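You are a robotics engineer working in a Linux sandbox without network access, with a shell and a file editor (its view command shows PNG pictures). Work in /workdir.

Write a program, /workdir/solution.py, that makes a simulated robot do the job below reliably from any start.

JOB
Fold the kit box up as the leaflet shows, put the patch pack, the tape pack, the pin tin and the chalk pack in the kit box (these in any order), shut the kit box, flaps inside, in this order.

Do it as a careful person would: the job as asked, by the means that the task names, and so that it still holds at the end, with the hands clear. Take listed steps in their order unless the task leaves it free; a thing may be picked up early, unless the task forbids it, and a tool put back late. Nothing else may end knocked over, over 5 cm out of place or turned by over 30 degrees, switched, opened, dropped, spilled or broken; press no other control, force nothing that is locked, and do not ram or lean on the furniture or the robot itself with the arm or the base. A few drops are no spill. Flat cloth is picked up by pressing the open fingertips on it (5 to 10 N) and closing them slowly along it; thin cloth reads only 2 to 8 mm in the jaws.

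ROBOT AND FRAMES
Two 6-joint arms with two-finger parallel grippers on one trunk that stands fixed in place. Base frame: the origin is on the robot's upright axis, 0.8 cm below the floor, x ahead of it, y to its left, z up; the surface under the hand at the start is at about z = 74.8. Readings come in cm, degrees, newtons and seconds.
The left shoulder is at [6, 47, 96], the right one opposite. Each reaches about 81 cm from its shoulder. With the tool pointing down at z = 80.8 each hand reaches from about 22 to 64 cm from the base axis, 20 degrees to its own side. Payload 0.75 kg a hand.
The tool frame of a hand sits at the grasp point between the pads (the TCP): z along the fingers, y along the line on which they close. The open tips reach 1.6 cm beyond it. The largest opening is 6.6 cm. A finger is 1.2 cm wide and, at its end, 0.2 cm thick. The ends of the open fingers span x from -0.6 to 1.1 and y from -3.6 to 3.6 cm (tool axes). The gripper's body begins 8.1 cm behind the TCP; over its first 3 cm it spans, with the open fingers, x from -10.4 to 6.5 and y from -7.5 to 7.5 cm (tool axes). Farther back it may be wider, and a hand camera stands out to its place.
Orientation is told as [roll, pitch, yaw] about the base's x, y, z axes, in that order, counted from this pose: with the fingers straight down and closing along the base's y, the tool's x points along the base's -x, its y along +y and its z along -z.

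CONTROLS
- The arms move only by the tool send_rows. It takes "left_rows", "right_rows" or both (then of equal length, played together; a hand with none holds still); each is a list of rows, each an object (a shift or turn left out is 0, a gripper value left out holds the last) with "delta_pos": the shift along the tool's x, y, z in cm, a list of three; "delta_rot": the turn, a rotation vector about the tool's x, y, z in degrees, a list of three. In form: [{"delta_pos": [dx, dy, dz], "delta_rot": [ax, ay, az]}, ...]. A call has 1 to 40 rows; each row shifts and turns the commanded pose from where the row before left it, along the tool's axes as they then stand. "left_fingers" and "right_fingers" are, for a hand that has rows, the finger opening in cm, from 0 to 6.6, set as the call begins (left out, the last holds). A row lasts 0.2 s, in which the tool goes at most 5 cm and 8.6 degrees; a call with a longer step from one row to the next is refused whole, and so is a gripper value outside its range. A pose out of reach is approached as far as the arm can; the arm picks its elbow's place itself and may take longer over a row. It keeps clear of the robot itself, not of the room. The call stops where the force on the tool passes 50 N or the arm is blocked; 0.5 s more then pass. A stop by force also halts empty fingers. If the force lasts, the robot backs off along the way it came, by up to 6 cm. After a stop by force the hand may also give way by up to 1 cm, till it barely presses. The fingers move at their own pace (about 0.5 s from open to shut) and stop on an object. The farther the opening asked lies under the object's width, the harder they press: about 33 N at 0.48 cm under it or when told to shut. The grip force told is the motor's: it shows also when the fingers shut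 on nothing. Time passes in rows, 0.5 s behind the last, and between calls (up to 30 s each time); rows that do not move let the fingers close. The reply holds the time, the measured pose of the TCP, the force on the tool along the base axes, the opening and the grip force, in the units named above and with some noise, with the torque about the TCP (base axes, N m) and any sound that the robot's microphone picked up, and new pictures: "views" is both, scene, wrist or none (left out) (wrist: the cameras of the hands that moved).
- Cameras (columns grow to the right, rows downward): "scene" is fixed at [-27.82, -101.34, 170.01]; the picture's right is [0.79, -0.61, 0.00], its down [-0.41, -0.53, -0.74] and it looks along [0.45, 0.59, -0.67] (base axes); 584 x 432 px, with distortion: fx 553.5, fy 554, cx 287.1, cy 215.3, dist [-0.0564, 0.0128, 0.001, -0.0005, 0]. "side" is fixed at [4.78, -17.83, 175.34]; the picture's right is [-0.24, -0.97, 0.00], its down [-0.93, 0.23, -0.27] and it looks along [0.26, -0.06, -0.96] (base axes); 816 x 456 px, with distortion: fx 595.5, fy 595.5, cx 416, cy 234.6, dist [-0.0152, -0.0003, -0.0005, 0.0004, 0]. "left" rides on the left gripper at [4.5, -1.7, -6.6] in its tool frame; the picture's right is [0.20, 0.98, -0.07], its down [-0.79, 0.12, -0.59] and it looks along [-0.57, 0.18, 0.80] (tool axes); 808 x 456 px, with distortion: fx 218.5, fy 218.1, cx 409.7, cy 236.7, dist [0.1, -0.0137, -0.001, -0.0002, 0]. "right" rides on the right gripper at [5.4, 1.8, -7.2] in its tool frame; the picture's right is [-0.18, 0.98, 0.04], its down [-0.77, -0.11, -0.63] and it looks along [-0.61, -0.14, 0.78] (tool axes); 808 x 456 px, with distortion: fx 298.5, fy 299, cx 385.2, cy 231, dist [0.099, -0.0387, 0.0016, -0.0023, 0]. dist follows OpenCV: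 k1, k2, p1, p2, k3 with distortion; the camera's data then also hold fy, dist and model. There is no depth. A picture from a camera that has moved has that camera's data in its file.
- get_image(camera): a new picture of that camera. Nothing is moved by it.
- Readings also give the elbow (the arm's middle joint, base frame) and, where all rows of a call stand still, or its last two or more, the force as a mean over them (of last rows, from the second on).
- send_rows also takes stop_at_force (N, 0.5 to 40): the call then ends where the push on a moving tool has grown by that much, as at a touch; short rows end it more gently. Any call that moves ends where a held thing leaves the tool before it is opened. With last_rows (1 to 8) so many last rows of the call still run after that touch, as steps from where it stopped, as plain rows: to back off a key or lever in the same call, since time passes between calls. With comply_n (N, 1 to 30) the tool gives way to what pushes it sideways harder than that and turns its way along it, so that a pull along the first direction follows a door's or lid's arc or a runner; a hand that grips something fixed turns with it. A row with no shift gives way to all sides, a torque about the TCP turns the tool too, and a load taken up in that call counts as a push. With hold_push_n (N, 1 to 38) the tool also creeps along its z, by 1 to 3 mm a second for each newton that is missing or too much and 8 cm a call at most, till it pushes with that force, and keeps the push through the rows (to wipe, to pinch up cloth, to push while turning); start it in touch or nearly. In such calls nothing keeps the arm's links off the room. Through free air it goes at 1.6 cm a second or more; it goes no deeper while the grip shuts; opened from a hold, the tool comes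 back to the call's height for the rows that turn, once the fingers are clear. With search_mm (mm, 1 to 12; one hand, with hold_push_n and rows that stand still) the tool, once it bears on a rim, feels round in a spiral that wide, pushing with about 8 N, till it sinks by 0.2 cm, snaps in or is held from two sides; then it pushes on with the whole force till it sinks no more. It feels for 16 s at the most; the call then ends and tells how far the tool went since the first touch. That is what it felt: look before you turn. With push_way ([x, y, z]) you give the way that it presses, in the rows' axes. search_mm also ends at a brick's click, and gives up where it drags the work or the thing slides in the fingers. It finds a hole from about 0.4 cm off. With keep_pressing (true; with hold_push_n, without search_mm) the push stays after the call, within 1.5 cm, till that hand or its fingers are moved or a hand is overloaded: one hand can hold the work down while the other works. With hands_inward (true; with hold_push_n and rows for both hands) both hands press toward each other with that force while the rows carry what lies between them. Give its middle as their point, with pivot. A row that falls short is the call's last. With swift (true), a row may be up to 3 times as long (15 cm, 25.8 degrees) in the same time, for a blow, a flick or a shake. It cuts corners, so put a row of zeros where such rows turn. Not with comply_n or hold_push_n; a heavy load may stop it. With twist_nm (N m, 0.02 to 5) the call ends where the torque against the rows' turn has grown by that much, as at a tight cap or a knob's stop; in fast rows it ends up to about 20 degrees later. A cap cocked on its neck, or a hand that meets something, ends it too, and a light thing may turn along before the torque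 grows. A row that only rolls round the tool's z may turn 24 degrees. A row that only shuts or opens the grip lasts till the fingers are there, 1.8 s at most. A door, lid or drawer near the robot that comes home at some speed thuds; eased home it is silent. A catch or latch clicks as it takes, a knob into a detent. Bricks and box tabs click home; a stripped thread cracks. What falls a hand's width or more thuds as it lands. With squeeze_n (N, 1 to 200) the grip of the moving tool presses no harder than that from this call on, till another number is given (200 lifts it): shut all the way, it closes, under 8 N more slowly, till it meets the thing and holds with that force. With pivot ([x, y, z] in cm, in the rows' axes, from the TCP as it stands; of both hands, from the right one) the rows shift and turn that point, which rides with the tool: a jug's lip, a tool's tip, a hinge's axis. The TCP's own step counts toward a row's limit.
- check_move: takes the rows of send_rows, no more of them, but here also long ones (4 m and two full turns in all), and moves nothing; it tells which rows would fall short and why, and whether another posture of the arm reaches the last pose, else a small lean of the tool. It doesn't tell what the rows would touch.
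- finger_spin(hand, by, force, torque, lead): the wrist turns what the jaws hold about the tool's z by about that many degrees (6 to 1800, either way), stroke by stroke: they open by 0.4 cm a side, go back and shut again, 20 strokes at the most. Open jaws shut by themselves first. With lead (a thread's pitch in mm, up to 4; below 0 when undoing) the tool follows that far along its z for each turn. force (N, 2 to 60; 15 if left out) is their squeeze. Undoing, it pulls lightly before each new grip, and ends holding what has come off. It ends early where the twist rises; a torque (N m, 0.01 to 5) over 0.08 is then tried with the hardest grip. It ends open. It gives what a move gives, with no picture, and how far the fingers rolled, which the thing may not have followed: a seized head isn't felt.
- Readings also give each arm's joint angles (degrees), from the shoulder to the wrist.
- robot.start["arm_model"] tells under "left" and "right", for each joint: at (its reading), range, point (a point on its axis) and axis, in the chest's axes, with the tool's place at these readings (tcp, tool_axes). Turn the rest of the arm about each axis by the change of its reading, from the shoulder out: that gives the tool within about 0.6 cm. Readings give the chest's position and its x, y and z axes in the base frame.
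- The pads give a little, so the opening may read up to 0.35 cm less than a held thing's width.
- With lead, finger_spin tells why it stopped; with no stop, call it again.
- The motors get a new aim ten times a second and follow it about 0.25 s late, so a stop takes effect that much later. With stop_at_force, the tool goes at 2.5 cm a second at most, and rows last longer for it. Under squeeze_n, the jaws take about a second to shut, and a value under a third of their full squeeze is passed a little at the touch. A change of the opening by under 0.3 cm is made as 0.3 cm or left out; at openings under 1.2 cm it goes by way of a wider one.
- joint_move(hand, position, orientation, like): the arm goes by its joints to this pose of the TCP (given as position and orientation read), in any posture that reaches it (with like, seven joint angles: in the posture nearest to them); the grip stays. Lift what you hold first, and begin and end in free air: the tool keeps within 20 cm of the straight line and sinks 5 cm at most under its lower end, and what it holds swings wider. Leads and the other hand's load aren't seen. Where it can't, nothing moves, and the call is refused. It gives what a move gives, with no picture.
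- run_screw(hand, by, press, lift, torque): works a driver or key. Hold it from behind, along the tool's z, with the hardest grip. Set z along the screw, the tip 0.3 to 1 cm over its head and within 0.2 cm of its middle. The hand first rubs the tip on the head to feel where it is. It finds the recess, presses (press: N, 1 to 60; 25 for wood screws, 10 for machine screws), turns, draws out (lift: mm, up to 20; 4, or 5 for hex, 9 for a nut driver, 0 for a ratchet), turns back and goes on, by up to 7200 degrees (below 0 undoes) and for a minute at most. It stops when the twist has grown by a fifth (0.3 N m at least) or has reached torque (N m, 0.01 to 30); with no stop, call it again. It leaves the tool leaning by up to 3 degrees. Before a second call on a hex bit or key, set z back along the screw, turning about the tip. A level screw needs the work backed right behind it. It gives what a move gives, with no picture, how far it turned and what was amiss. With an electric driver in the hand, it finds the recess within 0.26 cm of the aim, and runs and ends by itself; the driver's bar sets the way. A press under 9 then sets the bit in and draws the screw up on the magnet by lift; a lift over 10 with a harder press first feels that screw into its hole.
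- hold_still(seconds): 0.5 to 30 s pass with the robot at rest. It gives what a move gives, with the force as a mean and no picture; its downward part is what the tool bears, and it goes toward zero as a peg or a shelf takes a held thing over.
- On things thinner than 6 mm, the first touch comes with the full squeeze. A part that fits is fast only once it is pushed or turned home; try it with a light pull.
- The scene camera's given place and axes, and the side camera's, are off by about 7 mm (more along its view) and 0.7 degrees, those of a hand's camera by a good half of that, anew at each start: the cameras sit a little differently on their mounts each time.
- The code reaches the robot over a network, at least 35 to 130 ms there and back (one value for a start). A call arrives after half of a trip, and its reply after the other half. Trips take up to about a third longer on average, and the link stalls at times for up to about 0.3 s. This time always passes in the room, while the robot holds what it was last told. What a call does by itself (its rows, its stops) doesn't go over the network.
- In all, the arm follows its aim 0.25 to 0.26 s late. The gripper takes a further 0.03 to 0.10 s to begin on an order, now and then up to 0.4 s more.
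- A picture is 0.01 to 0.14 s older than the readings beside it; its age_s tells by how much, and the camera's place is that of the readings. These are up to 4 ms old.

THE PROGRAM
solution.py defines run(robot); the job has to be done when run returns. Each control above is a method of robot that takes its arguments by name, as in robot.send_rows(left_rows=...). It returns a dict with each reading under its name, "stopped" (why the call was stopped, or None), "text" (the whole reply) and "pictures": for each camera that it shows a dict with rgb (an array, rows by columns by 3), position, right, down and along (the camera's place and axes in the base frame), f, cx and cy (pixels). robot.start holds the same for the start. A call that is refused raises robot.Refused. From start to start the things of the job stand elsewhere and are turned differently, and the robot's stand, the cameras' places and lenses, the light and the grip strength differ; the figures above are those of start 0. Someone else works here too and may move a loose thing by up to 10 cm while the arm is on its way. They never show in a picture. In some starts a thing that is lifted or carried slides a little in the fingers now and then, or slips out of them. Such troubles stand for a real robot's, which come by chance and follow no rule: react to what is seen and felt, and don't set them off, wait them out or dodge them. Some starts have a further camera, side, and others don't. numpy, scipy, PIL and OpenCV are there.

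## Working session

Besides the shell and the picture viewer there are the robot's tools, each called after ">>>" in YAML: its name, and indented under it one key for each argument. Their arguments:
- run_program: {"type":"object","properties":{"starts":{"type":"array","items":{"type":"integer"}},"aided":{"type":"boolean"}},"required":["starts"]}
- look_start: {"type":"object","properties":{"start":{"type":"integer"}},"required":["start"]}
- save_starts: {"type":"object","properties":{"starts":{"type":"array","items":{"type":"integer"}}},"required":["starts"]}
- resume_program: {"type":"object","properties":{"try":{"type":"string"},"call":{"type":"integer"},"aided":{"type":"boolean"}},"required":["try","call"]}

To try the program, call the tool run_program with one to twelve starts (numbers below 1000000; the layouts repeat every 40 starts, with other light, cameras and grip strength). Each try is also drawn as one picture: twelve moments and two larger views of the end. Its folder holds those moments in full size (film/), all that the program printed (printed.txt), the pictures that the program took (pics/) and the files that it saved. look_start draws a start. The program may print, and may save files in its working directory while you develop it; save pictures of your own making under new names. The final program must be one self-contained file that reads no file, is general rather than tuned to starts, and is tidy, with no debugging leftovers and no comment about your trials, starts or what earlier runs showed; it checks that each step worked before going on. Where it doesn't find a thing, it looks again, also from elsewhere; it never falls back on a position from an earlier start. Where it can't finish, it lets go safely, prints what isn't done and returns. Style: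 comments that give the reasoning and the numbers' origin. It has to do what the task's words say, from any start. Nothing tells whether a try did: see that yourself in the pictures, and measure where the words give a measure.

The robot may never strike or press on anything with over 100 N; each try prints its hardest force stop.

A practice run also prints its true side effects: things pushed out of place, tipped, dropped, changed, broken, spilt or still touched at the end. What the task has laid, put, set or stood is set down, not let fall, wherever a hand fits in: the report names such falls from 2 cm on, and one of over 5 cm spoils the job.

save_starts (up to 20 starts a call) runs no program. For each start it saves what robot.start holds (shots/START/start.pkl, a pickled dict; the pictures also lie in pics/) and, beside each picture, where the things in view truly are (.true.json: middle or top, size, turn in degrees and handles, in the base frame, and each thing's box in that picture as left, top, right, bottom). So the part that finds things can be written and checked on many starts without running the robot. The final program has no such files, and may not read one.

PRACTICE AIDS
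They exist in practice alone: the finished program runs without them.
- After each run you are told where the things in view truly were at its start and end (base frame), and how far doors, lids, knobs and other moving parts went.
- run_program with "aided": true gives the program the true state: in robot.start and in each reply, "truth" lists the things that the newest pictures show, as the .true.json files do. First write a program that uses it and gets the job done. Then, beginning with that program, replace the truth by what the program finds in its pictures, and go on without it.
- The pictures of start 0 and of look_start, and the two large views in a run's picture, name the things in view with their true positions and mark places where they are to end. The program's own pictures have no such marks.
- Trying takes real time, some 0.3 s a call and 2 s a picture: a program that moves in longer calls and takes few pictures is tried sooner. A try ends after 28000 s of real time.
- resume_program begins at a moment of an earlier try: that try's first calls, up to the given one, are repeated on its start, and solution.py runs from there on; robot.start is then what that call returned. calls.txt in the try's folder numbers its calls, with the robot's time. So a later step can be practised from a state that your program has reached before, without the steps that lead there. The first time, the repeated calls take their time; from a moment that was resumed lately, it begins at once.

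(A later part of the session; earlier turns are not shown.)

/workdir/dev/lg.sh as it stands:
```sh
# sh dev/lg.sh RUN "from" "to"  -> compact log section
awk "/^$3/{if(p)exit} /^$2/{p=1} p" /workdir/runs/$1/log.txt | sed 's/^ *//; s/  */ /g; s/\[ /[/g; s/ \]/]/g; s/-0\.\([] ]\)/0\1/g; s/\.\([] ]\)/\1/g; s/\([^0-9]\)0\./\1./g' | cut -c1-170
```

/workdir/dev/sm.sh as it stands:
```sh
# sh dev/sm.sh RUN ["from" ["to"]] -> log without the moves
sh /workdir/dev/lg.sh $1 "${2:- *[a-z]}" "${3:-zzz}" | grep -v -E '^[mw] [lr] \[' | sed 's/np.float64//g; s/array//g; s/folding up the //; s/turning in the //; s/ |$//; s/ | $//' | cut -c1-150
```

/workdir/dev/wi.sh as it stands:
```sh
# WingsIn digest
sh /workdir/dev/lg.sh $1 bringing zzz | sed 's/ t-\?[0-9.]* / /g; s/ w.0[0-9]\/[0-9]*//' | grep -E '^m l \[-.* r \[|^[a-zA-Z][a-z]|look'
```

```bash
cd /workdir; sh dev/sm.sh 086_start158 locking "folding up the near wing" | cut -c1-120; sh dev/lg.sh 086_start158 locking zzz | sed 's/ t-\?[0-9.]* / /g; s/ w.0[0-9]\/[0-9]*//' | sed -n '7,200p' | grep -v '^w l .* r ' | awk '/found nothing/{print; exit} {print}' | head -64
```

```text
locking the front wall
[1469] look .77 [37.7 4.7 0] d[.1 .3 -.8] fr=54(51) ri=31(35) in=64(75) fs=81(82) ns=84(81)
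the right hand found nothing to press on
[2007] look .19 [37.3 7.5 6.5] d[-.4 2.8 6.5] fr=54(42) ri=20(47) in=65(63) fs=90(82) ns=91(65)
[2019] look .25 [36.8 7.7 7.8] d[-.9 3 7.8] fr=52(42) ri=19(47) in=64(63) fs=84(82) ns=91(65)
[2019] look6 .82 [36.3 10.8 8] d[-1.4 6 8.1] fr=43(42) ri=43(47) in=65(63) fs=83(82) ns=67(65)
[2019] look13 .82 [36.3 10.8 8] d[-1.4 6 8.1] fr=43(42) ri=43(47) in=65(63) fs=83(82) ns=67(65)
setting the pin tin aside
find ('pin tin',) {'within': 12} True ('pi', ([29.9, 27]), 0, 4.9, 4.6, 'd', ([-.1, 0]))
moving the box to [40.0, 6.0, .0]
[2086] look .66 [40.2 6.2 -.5] d[.2 .2 -.5]
the right hand found nothing to press on
[2553] left hand out of reach, approached as far as the arm can: row 1 (row 1: the arm can't take that pose from this po
while letting go, a move fell short
[2572] look .83 [37.7 7.7 -11.9] d[-2.5 1.2 -11.7] fr=53(51) ri=44(48) in=67(65) fs=86(84) ns=84(84)
moving the box to [40.0, 6.0, .0]
[2604] look .48 [40.1 5.9 -.9] d[.1 -.1 -.9]
[3079] heard: click, click
the move was stopped in row 3 (right hand): the force on the tool passed its limit at 69 N (the readings are from after 
[3118] look .71 [37.7 7 -3.4] d[-2.6 .9 -2.4] fr=88(89) ri=88(91) in=98(88) fs=91(89) ns=90(89)
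moving the box to [40.0, 6.0, .0]
[3149] look .67 [40.1 5.8 -.3] d[.1 -.2 -.3]
[3348] look .71 [37.7 6.7 -1.5] d[-2.5 .4 -1.1] fr=89(89) ri=88(90) in=98(88) fs=91(89) ns=90(89)
[3543] look .70 [35 7.3 -1.9] d[-2.6 .2 -.7] fr=88(89) ri=88(90) in=98(88) fs=91(89) ns=90(89)
m l [3.2 6.6 7.3] e[.2 .7 -.3] F[-4 5 2] w6.60/0 fr=79
m l [3.2 6.2 7.4] e[.2 .3 -.2] F[-3 5 0] w6.60/0 fr=84
w l [3.1 6.1 7.4] e[.1 .2 -.2] F[-2 4 0] w6.60/0 
m l [3.1 6.6 6.9] e[.1 -.3 .2] F[0 0 3] w4.19/0 fr=87
m l [3.2 6.7 5.4] e[.2 0 0] F[-3 4 1] w4.62/0 fr=82 in=79
m l [3.2 6.6 4.7] e[.2 .2 .1] F[-4 2 3] w4.22/0 ri=4 in=98
m l [3.1 6.2 4.6] e[.1 -.2 .5] F[-1 2 7] w4.03/1 fr=87 nfe=102
m l [3.2 6 4.6] e[.2 -.6 .9] F[-3 2 10] w3.86/4 fr=91 ffe=104 ns=85 nfe=107
w l [3.2 6 4.4] e[.2 -.5 .8] F[-3 1 7] w3.80/2 in=103 fs=85
w l [3.2 6.1 4.3] e[.2 -.4 .6] F[-3 1 6] w3.76/1 ffe=101 nfe=104
m l [3 6.4 3.4] e[0 -.2 .2] F[-4 3 3] w3.46/1 fr=87 ri=7 in=124 ffe=89 nfe=89
m l [3 6.5 2.9] e[0 -.4 .4] F[-3 3 6] w2.84/1 fr=90 ri=11 in=130
m l [3.1 6.7 2] e[.1 -.4 .3] F[2 -3 4] w2.54/1 ri=25
m l [2.7 7.2 1.7] e[-.3 -.3 0] F[2 -3 3] w1.75/0 ri=45 in=122 fs=88 ns=88
m l [2.7 7.5 1.5] e[-.3 -.4 -.2] F[6 -8 -3] w.89/5 ri=59 in=120
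m r [-.1 -3.5 9.1] e[-.1 0 -.4] F[1 -1 -4] 
m r [-7.1 7.9 8.8] e[-.1 .1 -.2] F[0 -1 1] 
m r [-7 7.6 6.4] e[0 -.2 -.1] F[-2 -6 2] 
m r [-7 7.9 6] e[0 .2 .1] F[0 0 2] 
m r [-7.2 7.9 5.5] e[-.2 .1 -.4] F[0 3 6] 
m r [-7.2 7.9 5.5] e[-.2 .1 -.4] F[0 1 12] 
m r [-7.2 7.9 5.5] e[-.2 .1 -.4] F[-1 -1 13] 
m l [2.9 7.4 1.5] e[-.1 -.1 -.2] F[4 -5 -4] w.92/5 r [-7.2 7.9 5.5] e[-.2 .1 -.4] F[-1 0 18] 
m l [2.9 7.4 1.5] e[-.1 -.1 -.2] F[4 -6 -4] w.92/5 r [-7.2 7.9 5.5] e[-.2 .1 -.4] F[-1 -2 22] 
m l [2.9 7.4 1.5] e[-.1 -.1 -.2] F[4 -6 -3] w.92/5 r [-7.2 7.9 5.5] e[-.2 .1 -.4] F[0 -1 25] 
m l [2.9 7.4 1.5] e[-.1 -.1 -.2] F[2 -4 -1] w.92/5 r [-7.2 7.8 5.5] e[-.2 .1 -.4] F[-1 -1 30] 
m l [2.8 7.5 1.4] e[-.2 0 -.3] F[6 -7 6] w.86/16 r [-7.2 7.8 5.5] e[-.2 .1 -.3] F[1 2 32] 
m l [2.8 7.5 1.4] e[-.2 0 -.3] F[4 -6 6] w.86/16 r [-7.2 7.8 5.5] e[-.2 .1 -.3] F[0 -1 37] 
m l [2.6 7.7 .8] e[-.4 .2 -.9] F[5 -8 14] w.89/16 r [-7.3 7.9 5.5] e[-.3 .1 -.3] F[-1 0 37] 
m l [2.1 7.9 .2] e[-.9 .4 -1.5] F[5 -7 18] w1.02/13 r [-7.9 7.9 4.8] e[-.9 .1 -1] F[1 6 32] ri=67 in=112
m l [2.1 7.9 .2] e[0 0 0] F[1 -1 12] w1.06/13 
m l [2 7.9 .2] e[-.1 0 0] F[-3 1 0] w1.65/0 ri=61 in=115
w l [2 8 .2] e[-.1 0 0] F[-2 2 1] w1.62/0 
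m r [-7.2 7.8 8.9] e[-.2 0 0] F[1 2 -3] ri=56
m l [2.8 7.7 1.4] e[-.2 .2 -.3] F[1 0 -4] w1.58/1 
m l [2.9 8 1.4] e[-.1 .1 -.3] F[4 -4 0] w.82/25 ri=60 in=118
m r [-7.1 7.7 6.7] e[-.1 .2 .1] F[-1 1 2] 
m r [-7 7.4 5.8] e[0 -.1 0] F[1 1 2] 
m r [-7.3 6.8 4.4] e[-.3 -.7 -1.5] F[-1 2 1] 
m r [-7.3 6.7 4.2] e[-.3 -.8 -1.7] F[-1 -3 12] 
m r [-7.2 6.7 4.2] e[-.2 -.8 -1.7] F[-1 -2 12] 
m r [-7.2 6.7 4.2] e[-.2 -.8 -1.7] F[-1 -2 15] 
m l [3 8.1 1.4] e[0 .2 -.3] F[4 -5 0] w.82/24 r [-7.2 6.7 4.2] e[-.2 -.8 -1.7] F[0 -2 15] 
m l [3.1 8.1 1.4] e[.1 .2 -.3] F[4 -5 -1] w.82/24 r [-7.2 6.7 4.2] e[-.2 -.8 -1.7] F[-2 -5 14] 
m l [3.1 8.1 1.4] e[.1 .2 -.3] F[4 -3 1] w.82/24 r [-7.2 6.7 4.2] e[-.2 -.8 -1.7] F[-1 -4 15] 
m l [3.1 8.1 1.4] e[.1 .2 -.3] F[4 -5 -1] w.82/24 r [-7.2 6.7 4.2] e[-.2 -.8 -1.7] F[-2 -4 15] 
m l [3 8.2 1.3] e[0 .3 -.4] F[5 -5 2] w.82/24 r [-7.3 6.7 4.1] e[-.3 -.8 -1.7] F[0 -2 14] 
m l [2.6 8.6 .8] e[-.4 .7 -.9] F[2 -3 3] w.82/25 r [-7.3 6.7 4.2] e[-.3 -.8 -1.7] F[-1 -2 14] 
m l [2.3 8.8 .2] e[-.7 .9 -1.5] F[1 -2 13] w.86/20 r [-7.3 6.8 4.2] e[-.3 -.7 -1.7] F[0 -1 13] 
m l [2.3 8.8 .2] e[-.7 .9 -1.5] F[2 -2 20] w.86/20 r [-6.9 6.5 3.8] e[.1 -1 -2.1] F[1 1 10] 
m l [2.3 8.8 .2] e[0 0 0] F[0 0 11] w.86/19 
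m l [2.2 8.7 .2] e[-.1 -.1 .1] F[0 0 1] w1.55/0 ri=56
w l [2.1 8.7 .2] e[-.1 -.1 .1] F[-2 1 0] w1.58/1 
m r [-6.9 7.3 8.6] e[.1 -.2 -.2] F[0 2 -3] 
m l [2.9 7.8 1.4] e[-.1 .3 -.3] F[0 0 -4] w1.58/1 
m l [2.9 8 1.4] e[-.1 .1 -.3] F[5 -5 1] w.82/25 ri=60
m r [-6.9 7.9 6.5] e[.1 -.1 0] F[-2 -6 4] 
m r [-7 8.1 5.9] e[0 .1 .1] F[0 -2 3] 
m r [-7 8 5.7] e[0 0 -.2] F[-1 -4 10] 
m r [-7 8 5.6] e[0 0 -.2] F[-2 -6 13] 
m l [3.1 8.3 1.4] e[.1 .4 -.3] F[5 -4 0] w.82/25 r [-7 8.1 5.6] e[0 .1 -.2] F[-1 -2 16] 
m l [3.1 8.3 1.4] e[.1 .4 -.3] F[4 -2 0] w.82/25 r [-7 8 5.6] e[0 0 -.3] F[0 -2 20] 
m l [3.1 8.3 1.4] e[.1 .4 -.3] F[3 -2 1] w.82/24 r [-7 7.8 5.3] e[0 -.2 -.5] F[0 -3 23] ri=63 in=116
m l [3 8.2 1.6] e[0 .3 -.1] F[2 -2 -1] w.82/20 r [-6.2 6.4 2.8] e[.8 -1.6 -3] F[5 2 13] 
```

```bash
cd /workdir; for r in runs/086* runs/070*; do r=$(basename $r); echo "== $r $(sh dev/lg.sh $r locking 'folding up the near wing' | awk '/click/{print NR; exit}')"; sh dev/lg.sh $r locking 'folding up the near wing' | grep -m1 -B1 -A1 click | grep -v heard| sed 's/ t-\?[0-9.]* / /g; s/ w.0[0-9]\/[0-9]*//; s/ e\[[^]]*\]//g'; done
```

```text
== 086_start125 39
m l [3.1 7.9 1.7] F[9 -6 -3] w.91/4 r [-6.9 7.7 5.8] F[0 -2 25] ri=71 in=108
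w l [3.1 7.9 1.7] F[6 -5 -3] w.91/5 r [-6.9 7.7 5.7] F[0 -6 26] ri=79 in=100
== 086_start136 39
w l [2.8 8 1.4] F[3 -6 6] w.82/27 r [-6.9 7.7 5.8] F[0 0 29] ri=74 in=105 ns=88
m l [2.8 8.1 1.3] F[0 -3 10] w.82/27 r [-6.9 7.7 5.8] F[1 0 35] ri=80 in=100 fs=88
== 086_start142 57
w l [3 8.1 1.4] F[4 -5 -3] w.90/5 r [-7.1 7.4 5.7] F[-2 -3 21] ri=71 in=108
m l [3.1 8.1 1.4] F[6 -4 -4] w.91/4 r [-7 7.4 5.6] F[-2 -2 24] ri=80 in=99
== 086_start151 68
m l [3.1 8.3 1] F[6 -6 0] w.90/7 r [-7.1 7.6 5.6] F[0 3 31] ri=77 in=102
w l [3.1 8.4 1] F[4 -5 -1] w.90/6 r [-7.1 7.5 5.5] F[-1 1 33] 
== 086_start156 33
w l [2.7 7.7 1.5] F[5 -4 -3] w.90/4 r [-6.9 7.9 5.9] F[1 0 20] ri=68 in=111
m l [2.6 7.7 1.5] F[5 -3 -4] w.93/3 r [-7 7.8 5.8] F[0 -1 26] ri=80 in=100 fs=88
== 086_start158 544
m r [-7 7.9 5.6] F[-2 -6 9] 
m r [-7 7.9 5.5] F[-2 -7 13] 
== 086_start160 358
[2468] right hand out of reach, approached as far as the arm can: row 1 (row 1: the arm would meet the robot's body; short by 1.2 cm and 1.0 degrees) ('l', array([-39., 3
a move fell short
== 086_start161 42
w l [3.3 7.9 1.9] F[2 -1 0] w.91/5 r [-7.3 8 6] F[-5 -6 29] ri=74 in=105 ns=88
m l [3.3 7.9 1.8] F[3 -3 4] w.91/5 r [-7.3 7.9 6] F[-5 -7 34] ri=79 in=100
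== 086_start163 41
m l [3.3 8 2.1] F[1 -1 -2] w.89/6 r [-7.1 7.8 5.8] F[0 -6 29] ri=74 in=106 fs=88
w l [3.3 8 2.1] F[0 -1 -3] w.89/6 r [-7.1 7.7 5.7] F[0 -6 29] ri=79 in=100
== 086_start168 44
m l [3.2 7.6 1.7] F[1 -1 20] w.82/30 r [-7.1 7.8 5.7] F[2 3 38] ri=78 in=102
w l [3.2 7.6 1.6] F[0 -1 21] w.85/30 r [-7.1 7.8 5.7] F[4 2 34] ri=83 in=97 fs=89
== 070_start125 43
w l [3 8 1.3] F[1 -2 12] w.83/26 r [-6.8 7.8 5.8] F[1 -2 32] ri=78 in=102
m l [3.1 8 1.3] F[4 -2 19] w.83/26 r [-6.9 7.6 5.7] F[-1 -7 36] ri=82 in=98
== 070_start136 35
w l [2.7 7.8 1.7] F[4 -7 -2] w.86/11 r [-6.8 7.9 6] F[1 1 22] in=117
m l [2.6 8 1.5] F[3 -7 0] w.90/12 r [-6.9 7.7 5.8] F[1 2 26] ri=79 in=100
== 070_start138 35
m l [2.9 7.8 1.8] F[5 -3 -4] w.90/5 r [-6.9 7.9 5.9] F[0 0 25] ri=68 in=111
w l [2.9 7.8 1.8] F[4 -3 -4] w.90/5 r [-6.9 7.9 5.7] F[1 -1 25] ri=79 in=100 fs=88 ns=88
== 070_start142 35
w l [3.1 7.8 1.6] F[3 -4 0] w.83/19 r [-6.9 7.8 5.9] F[0 -1 29] 
m l [3 8 1.3] F[5 -4 0] w.91/3 r [-7 7.7 5.6] F[1 1 31] ri=89 in=91
== 070_start148 52
w l [3.3 8.1 2.3] F[3 -5 -1] w.90/6 r [-7 7.6 5.8] F[0 -2 29] ri=75 in=104
m l [3.3 8.2 2.3] F[4 -4 2] w.90/5 r [-7 7.6 5.7] F[1 3 33] ri=79 in=100
== 070_start149 37
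w l [3.2 7.9 1.9] F[3 -3 4] w.82/18 r [-7.2 7.8 5.7] F[-2 -5 33] ri=64
m l [3.1 8.1 1.4] F[5 -5 8] w.92/6 r [-7.2 7.6 5.4] F[-2 -3 35] ri=93 in=87 fs=89 ns=89
== 070_start151 
== 070_start152 38
m l [3.1 8.3 1.4] F[8 -5 11] w.89/10 r [-7 7.8 5.6] F[-1 -5 34] ri=77 in=103
w l [3.1 8.3 1.4] F[7 -5 9] w.89/10 r [-7 7.8 5.6] F[0 -1 33] ri=82 in=98 fs=88 ns=88
== 070_start156 40
w l [2.9 7.7 1.6] F[-1 1 18] w.81/27 r [-6.9 7.8 5.8] F[0 -1 35] ri=65 in=114
m l [2.7 7.9 .6] F[2 -1 10] w.93/6 r [-7 7.6 5.5] F[0 1 38] ri=94 in=86 fs=89 ns=89
== 070_start157 36
w l [3.2 7.9 2] F[5 -6 -3] w.90/6 r [-7.2 7.7 5.5] F[0 -1 26] ri=71 in=108
m l [3.1 7.9 1.9] F[5 -6 2] w.91/6 r [-7.2 7.6 5.4] F[0 2 30] ri=80 in=99 fs=88 ns=88
== 070_start158 48
w l [2.7 7.9 1.6] F[-1 1 2] w.82/25 r [-7 7.6 5.6] F[-3 -8 32] 
m l [2.5 8.1 .8] F[6 -6 8] w.86/15 r [-7 7.4 5.1] F[-1 -5 33] ri=91 in=89 fs=89
== 070_start159 39
m l [3.3 7.8 1.9] F[7 -5 4] w.89/7 r [-7.1 8 5.9] F[0 -1 30] ri=73 in=106
w l [3.3 7.8 1.9] F[6 -6 1] w.89/7 r [-7.1 8 5.8] F[0 -2 30] ri=79 in=100
```

```bash
cd /workdir; sh dev/lg.sh 086_start158 locking 'folding up the near wing' | grep -B5 -A1 'passed its limit' | sed 's/ t-\?[0-9.]* / /g; s/ w.0[0-9]\/[0-9]*//' | head -8;  for r in runs/086*; do r=$(basename $r); echo "== $r";  sh dev/lg.sh $r locking 'folding up the near wing' | grep -m1 -A14 click | grep -E '^w l .* r ' | sed 's/.* w\([.0-9]*\/[0-9]*\) t[-.0-9]* r \[[-.0-9]* /\1 [/; s/ t-\?[0-9.]* / /g; s/ w.0[0-9]\/[0-9]*//; s/ e\[[^]]*\]//g; s/F\[[-0-9]* [-0-9]* /F/; s/ [fn]s=[0-9]*//g; s/ in=[0-9]*//' | tr '\n' '|'; echo; done; grep -n -A22 '^def refit' src/p4.py
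```

```text
w l [2.9 8 1.4] e[-.1 .1 -.3] F[6 -5 0] w.92/5 r [-7 7.7 5.4] e[0 -.3 -.5] F[-2 -7 26] ri=85 in=94
m l [2.9 8 1.4] e[-.1 .1 -.3] F[4 -4 0] w.92/5 r [-7 7.7 5.3] e[0 -.3 -.5] F[-1 -6 30] ri=90 in=90
w l [2.9 8 1.4] e[-.1 .1 -.3] F[4 -4 0] w.92/4 r [-7 7.7 5.3] e[0 -.3 -.6] F[0 -5 29] 
m l [2.9 8.1 1.4] e[-.1 .2 -.3] F[2 -2 3] w.92/5 r [-6.9 7.4 5.1] e[.1 -.6 -.8] F[-3 -11 34] ri=95 in=85
w l [2.9 8.1 1.4] e[-.1 .2 -.3] F[4 -3 1] w.92/5 r [-6.9 7.4 5.1] e[.1 -.6 -.8] F[-4 -12 34] 
the move was stopped in row 3 (right hand): the force on the tool passed its limit at 69 N (the readings are from after the stop); the commanded pose is now the measured 
m r [-7.5 6.2 15.6] e[-.1 .4 1.6] F[1 1 -2] 
== 086_start125
.91/5 [7.7 5.7] F26] ri=79|.91/5 [7.7 5.7] F30] |.91/5 [7.6 5.6] F32] ri=90|.91/5 [7.6 5.5] F35] ri=93|.91/5 [7.6 5.5] F41] |.91/6 [7.6 5.5] F37] |
== 086_start136
.82/27 [7.7 5.8] F36] |.94/7 [7.7 5.6] F41] |.94/8 [7.7 5.6] F42] |
== 086_start142
.90/4 [7.4 5.6] F26] |.90/4 [7.4 5.6] F27] |.91/5 [7.4 5.5] F32] ri=86|.91/5 [7.3 5.3] F34] |.91/4 [7.3 5.3] F38] |.91/5 [7.3 5.3] F38] |
== 086_start151
.90/6 [7.5 5.5] F33] |.92/7 [7.5 5.4] F33] |.92/7 [7.5 5.3] F36] |.92/7 [7.4 5.3] F36] |
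== 086_start156
.93/3 [7.8 5.8] F27] |.93/3 [7.8 5.8] F29] |.93/3 [7.7 5.6] F34] |.93/4 [7.7 5.6] F36] |.93/5 [7.7 5.6] F37] |.93/4 [7.7 5.6] F41] |
== 086_start158
.92/5 [7.9 5.5] F16] |.92/5 [7.8 5.5] F21] |.92/5 [7.7 5.4] F26] ri=85|.92/4 [7.7 5.3] F29] |.92/5 [7.4 5.1] F34] |
== 086_start160

== 086_start161
.91/5 [7.9 6] F33] |.91/6 [7.9 5.8] F35] ri=93|.91/5 [7.9 5.8] F38] |.94/6 [7.9 5.8] F42] |
== 086_start163
.89/6 [7.7 5.7] F29] ri=79|.91/6 [7.7 5.7] F32] ri=82|.91/6 [7.7 5.6] F34] ri=93|.89/6 [7.7 5.6] F40] |.93/7 [7.7 5.6] F39] |
== 086_start168
.85/30 [7.8 5.7] F34] ri=83|.85/30 [7.7 5.6] F35] ri=92|
143:def refit(views, box, creases=()):
144-    """Fit the box's place and some creases that are roughly known; returns the share that fits."""
145-    place, angles = box.place, dict(box.angles)
146-
147-    def apply(x):
148-        box.place = place + x[:3]
149-        box.angles.update({name: angles[name] + change for name, change in zip(creases, x[3:])})
150-
151-    return fit_edges(views, box, apply, np.array([0.7, 0.7, 2] + [3] * len(creases)), (3, 2, 1.3, 0.8, 0.6))
152-
153-
154-def track(views, box, scans, reach):
155-    """Find the box's place, then the best of each scan's combinations of angles, and refit them all."""
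156-    creases = [name for scan in scans for name in scan]
157-    creases += [name for name in PANELS if hangs_on(name, ["back"]) and box.angles[name] > 15 and name not in creases]
158-    search_place(views, box, reach, 3 + 3 * reach, [name for scan in scans for name in scan if np.ptp(scan[name]) > 45])
159-    for scan in scans:
160-        scores, expected = {}, np.array([box.angles[name] for name in scan])
161-        for angles in product(*scan.values()):   # a hidden panel keeps the angle that is expected
162-            box.angles.update(zip(scan, angles))
163-            scores[angles] = sum(agreement(view, box) for view in views) - 0.03 * np.abs(angles - expected).sum()
164-        box.angles.update(zip(scan, max(scores, key=scores.get)))
165-    return refit(views, box, creases)
```

```bash
cd /workdir; ls; wc -l src/*.py; grep -n "^class \|^def " src/p6.py
```

```text
__pycache__
dev
pics
runs
shots
solution.py
src
start0
   392 src/p1.py
   142 src/p2.py
   100 src/p3.py
   306 src/p4.py
   149 src/p5.py
   478 src/p6.py
   145 src/p7.py
   203 src/p8.py
   255 src/p9.py
  2170 total
8:def bent(out, degrees):
13:def slanted(tilt, roll):
18:def on_panel(angles, name, point):
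24:def holding_down(hand, y, tilts):
30:class Step:
51:class Crease(Step):
143:class Ear(Step):
203:class LiftFront(Step):
230:class RollFront(Step):
323:def on_lid(back, total, along, inside, x=0.0):
329:def on_wing(side, flip, back, total, wing, slant, out=3.3):
337:class RaiseLid(Step):
371:class WingsIn(Step):
436:class Shut(Step):
```

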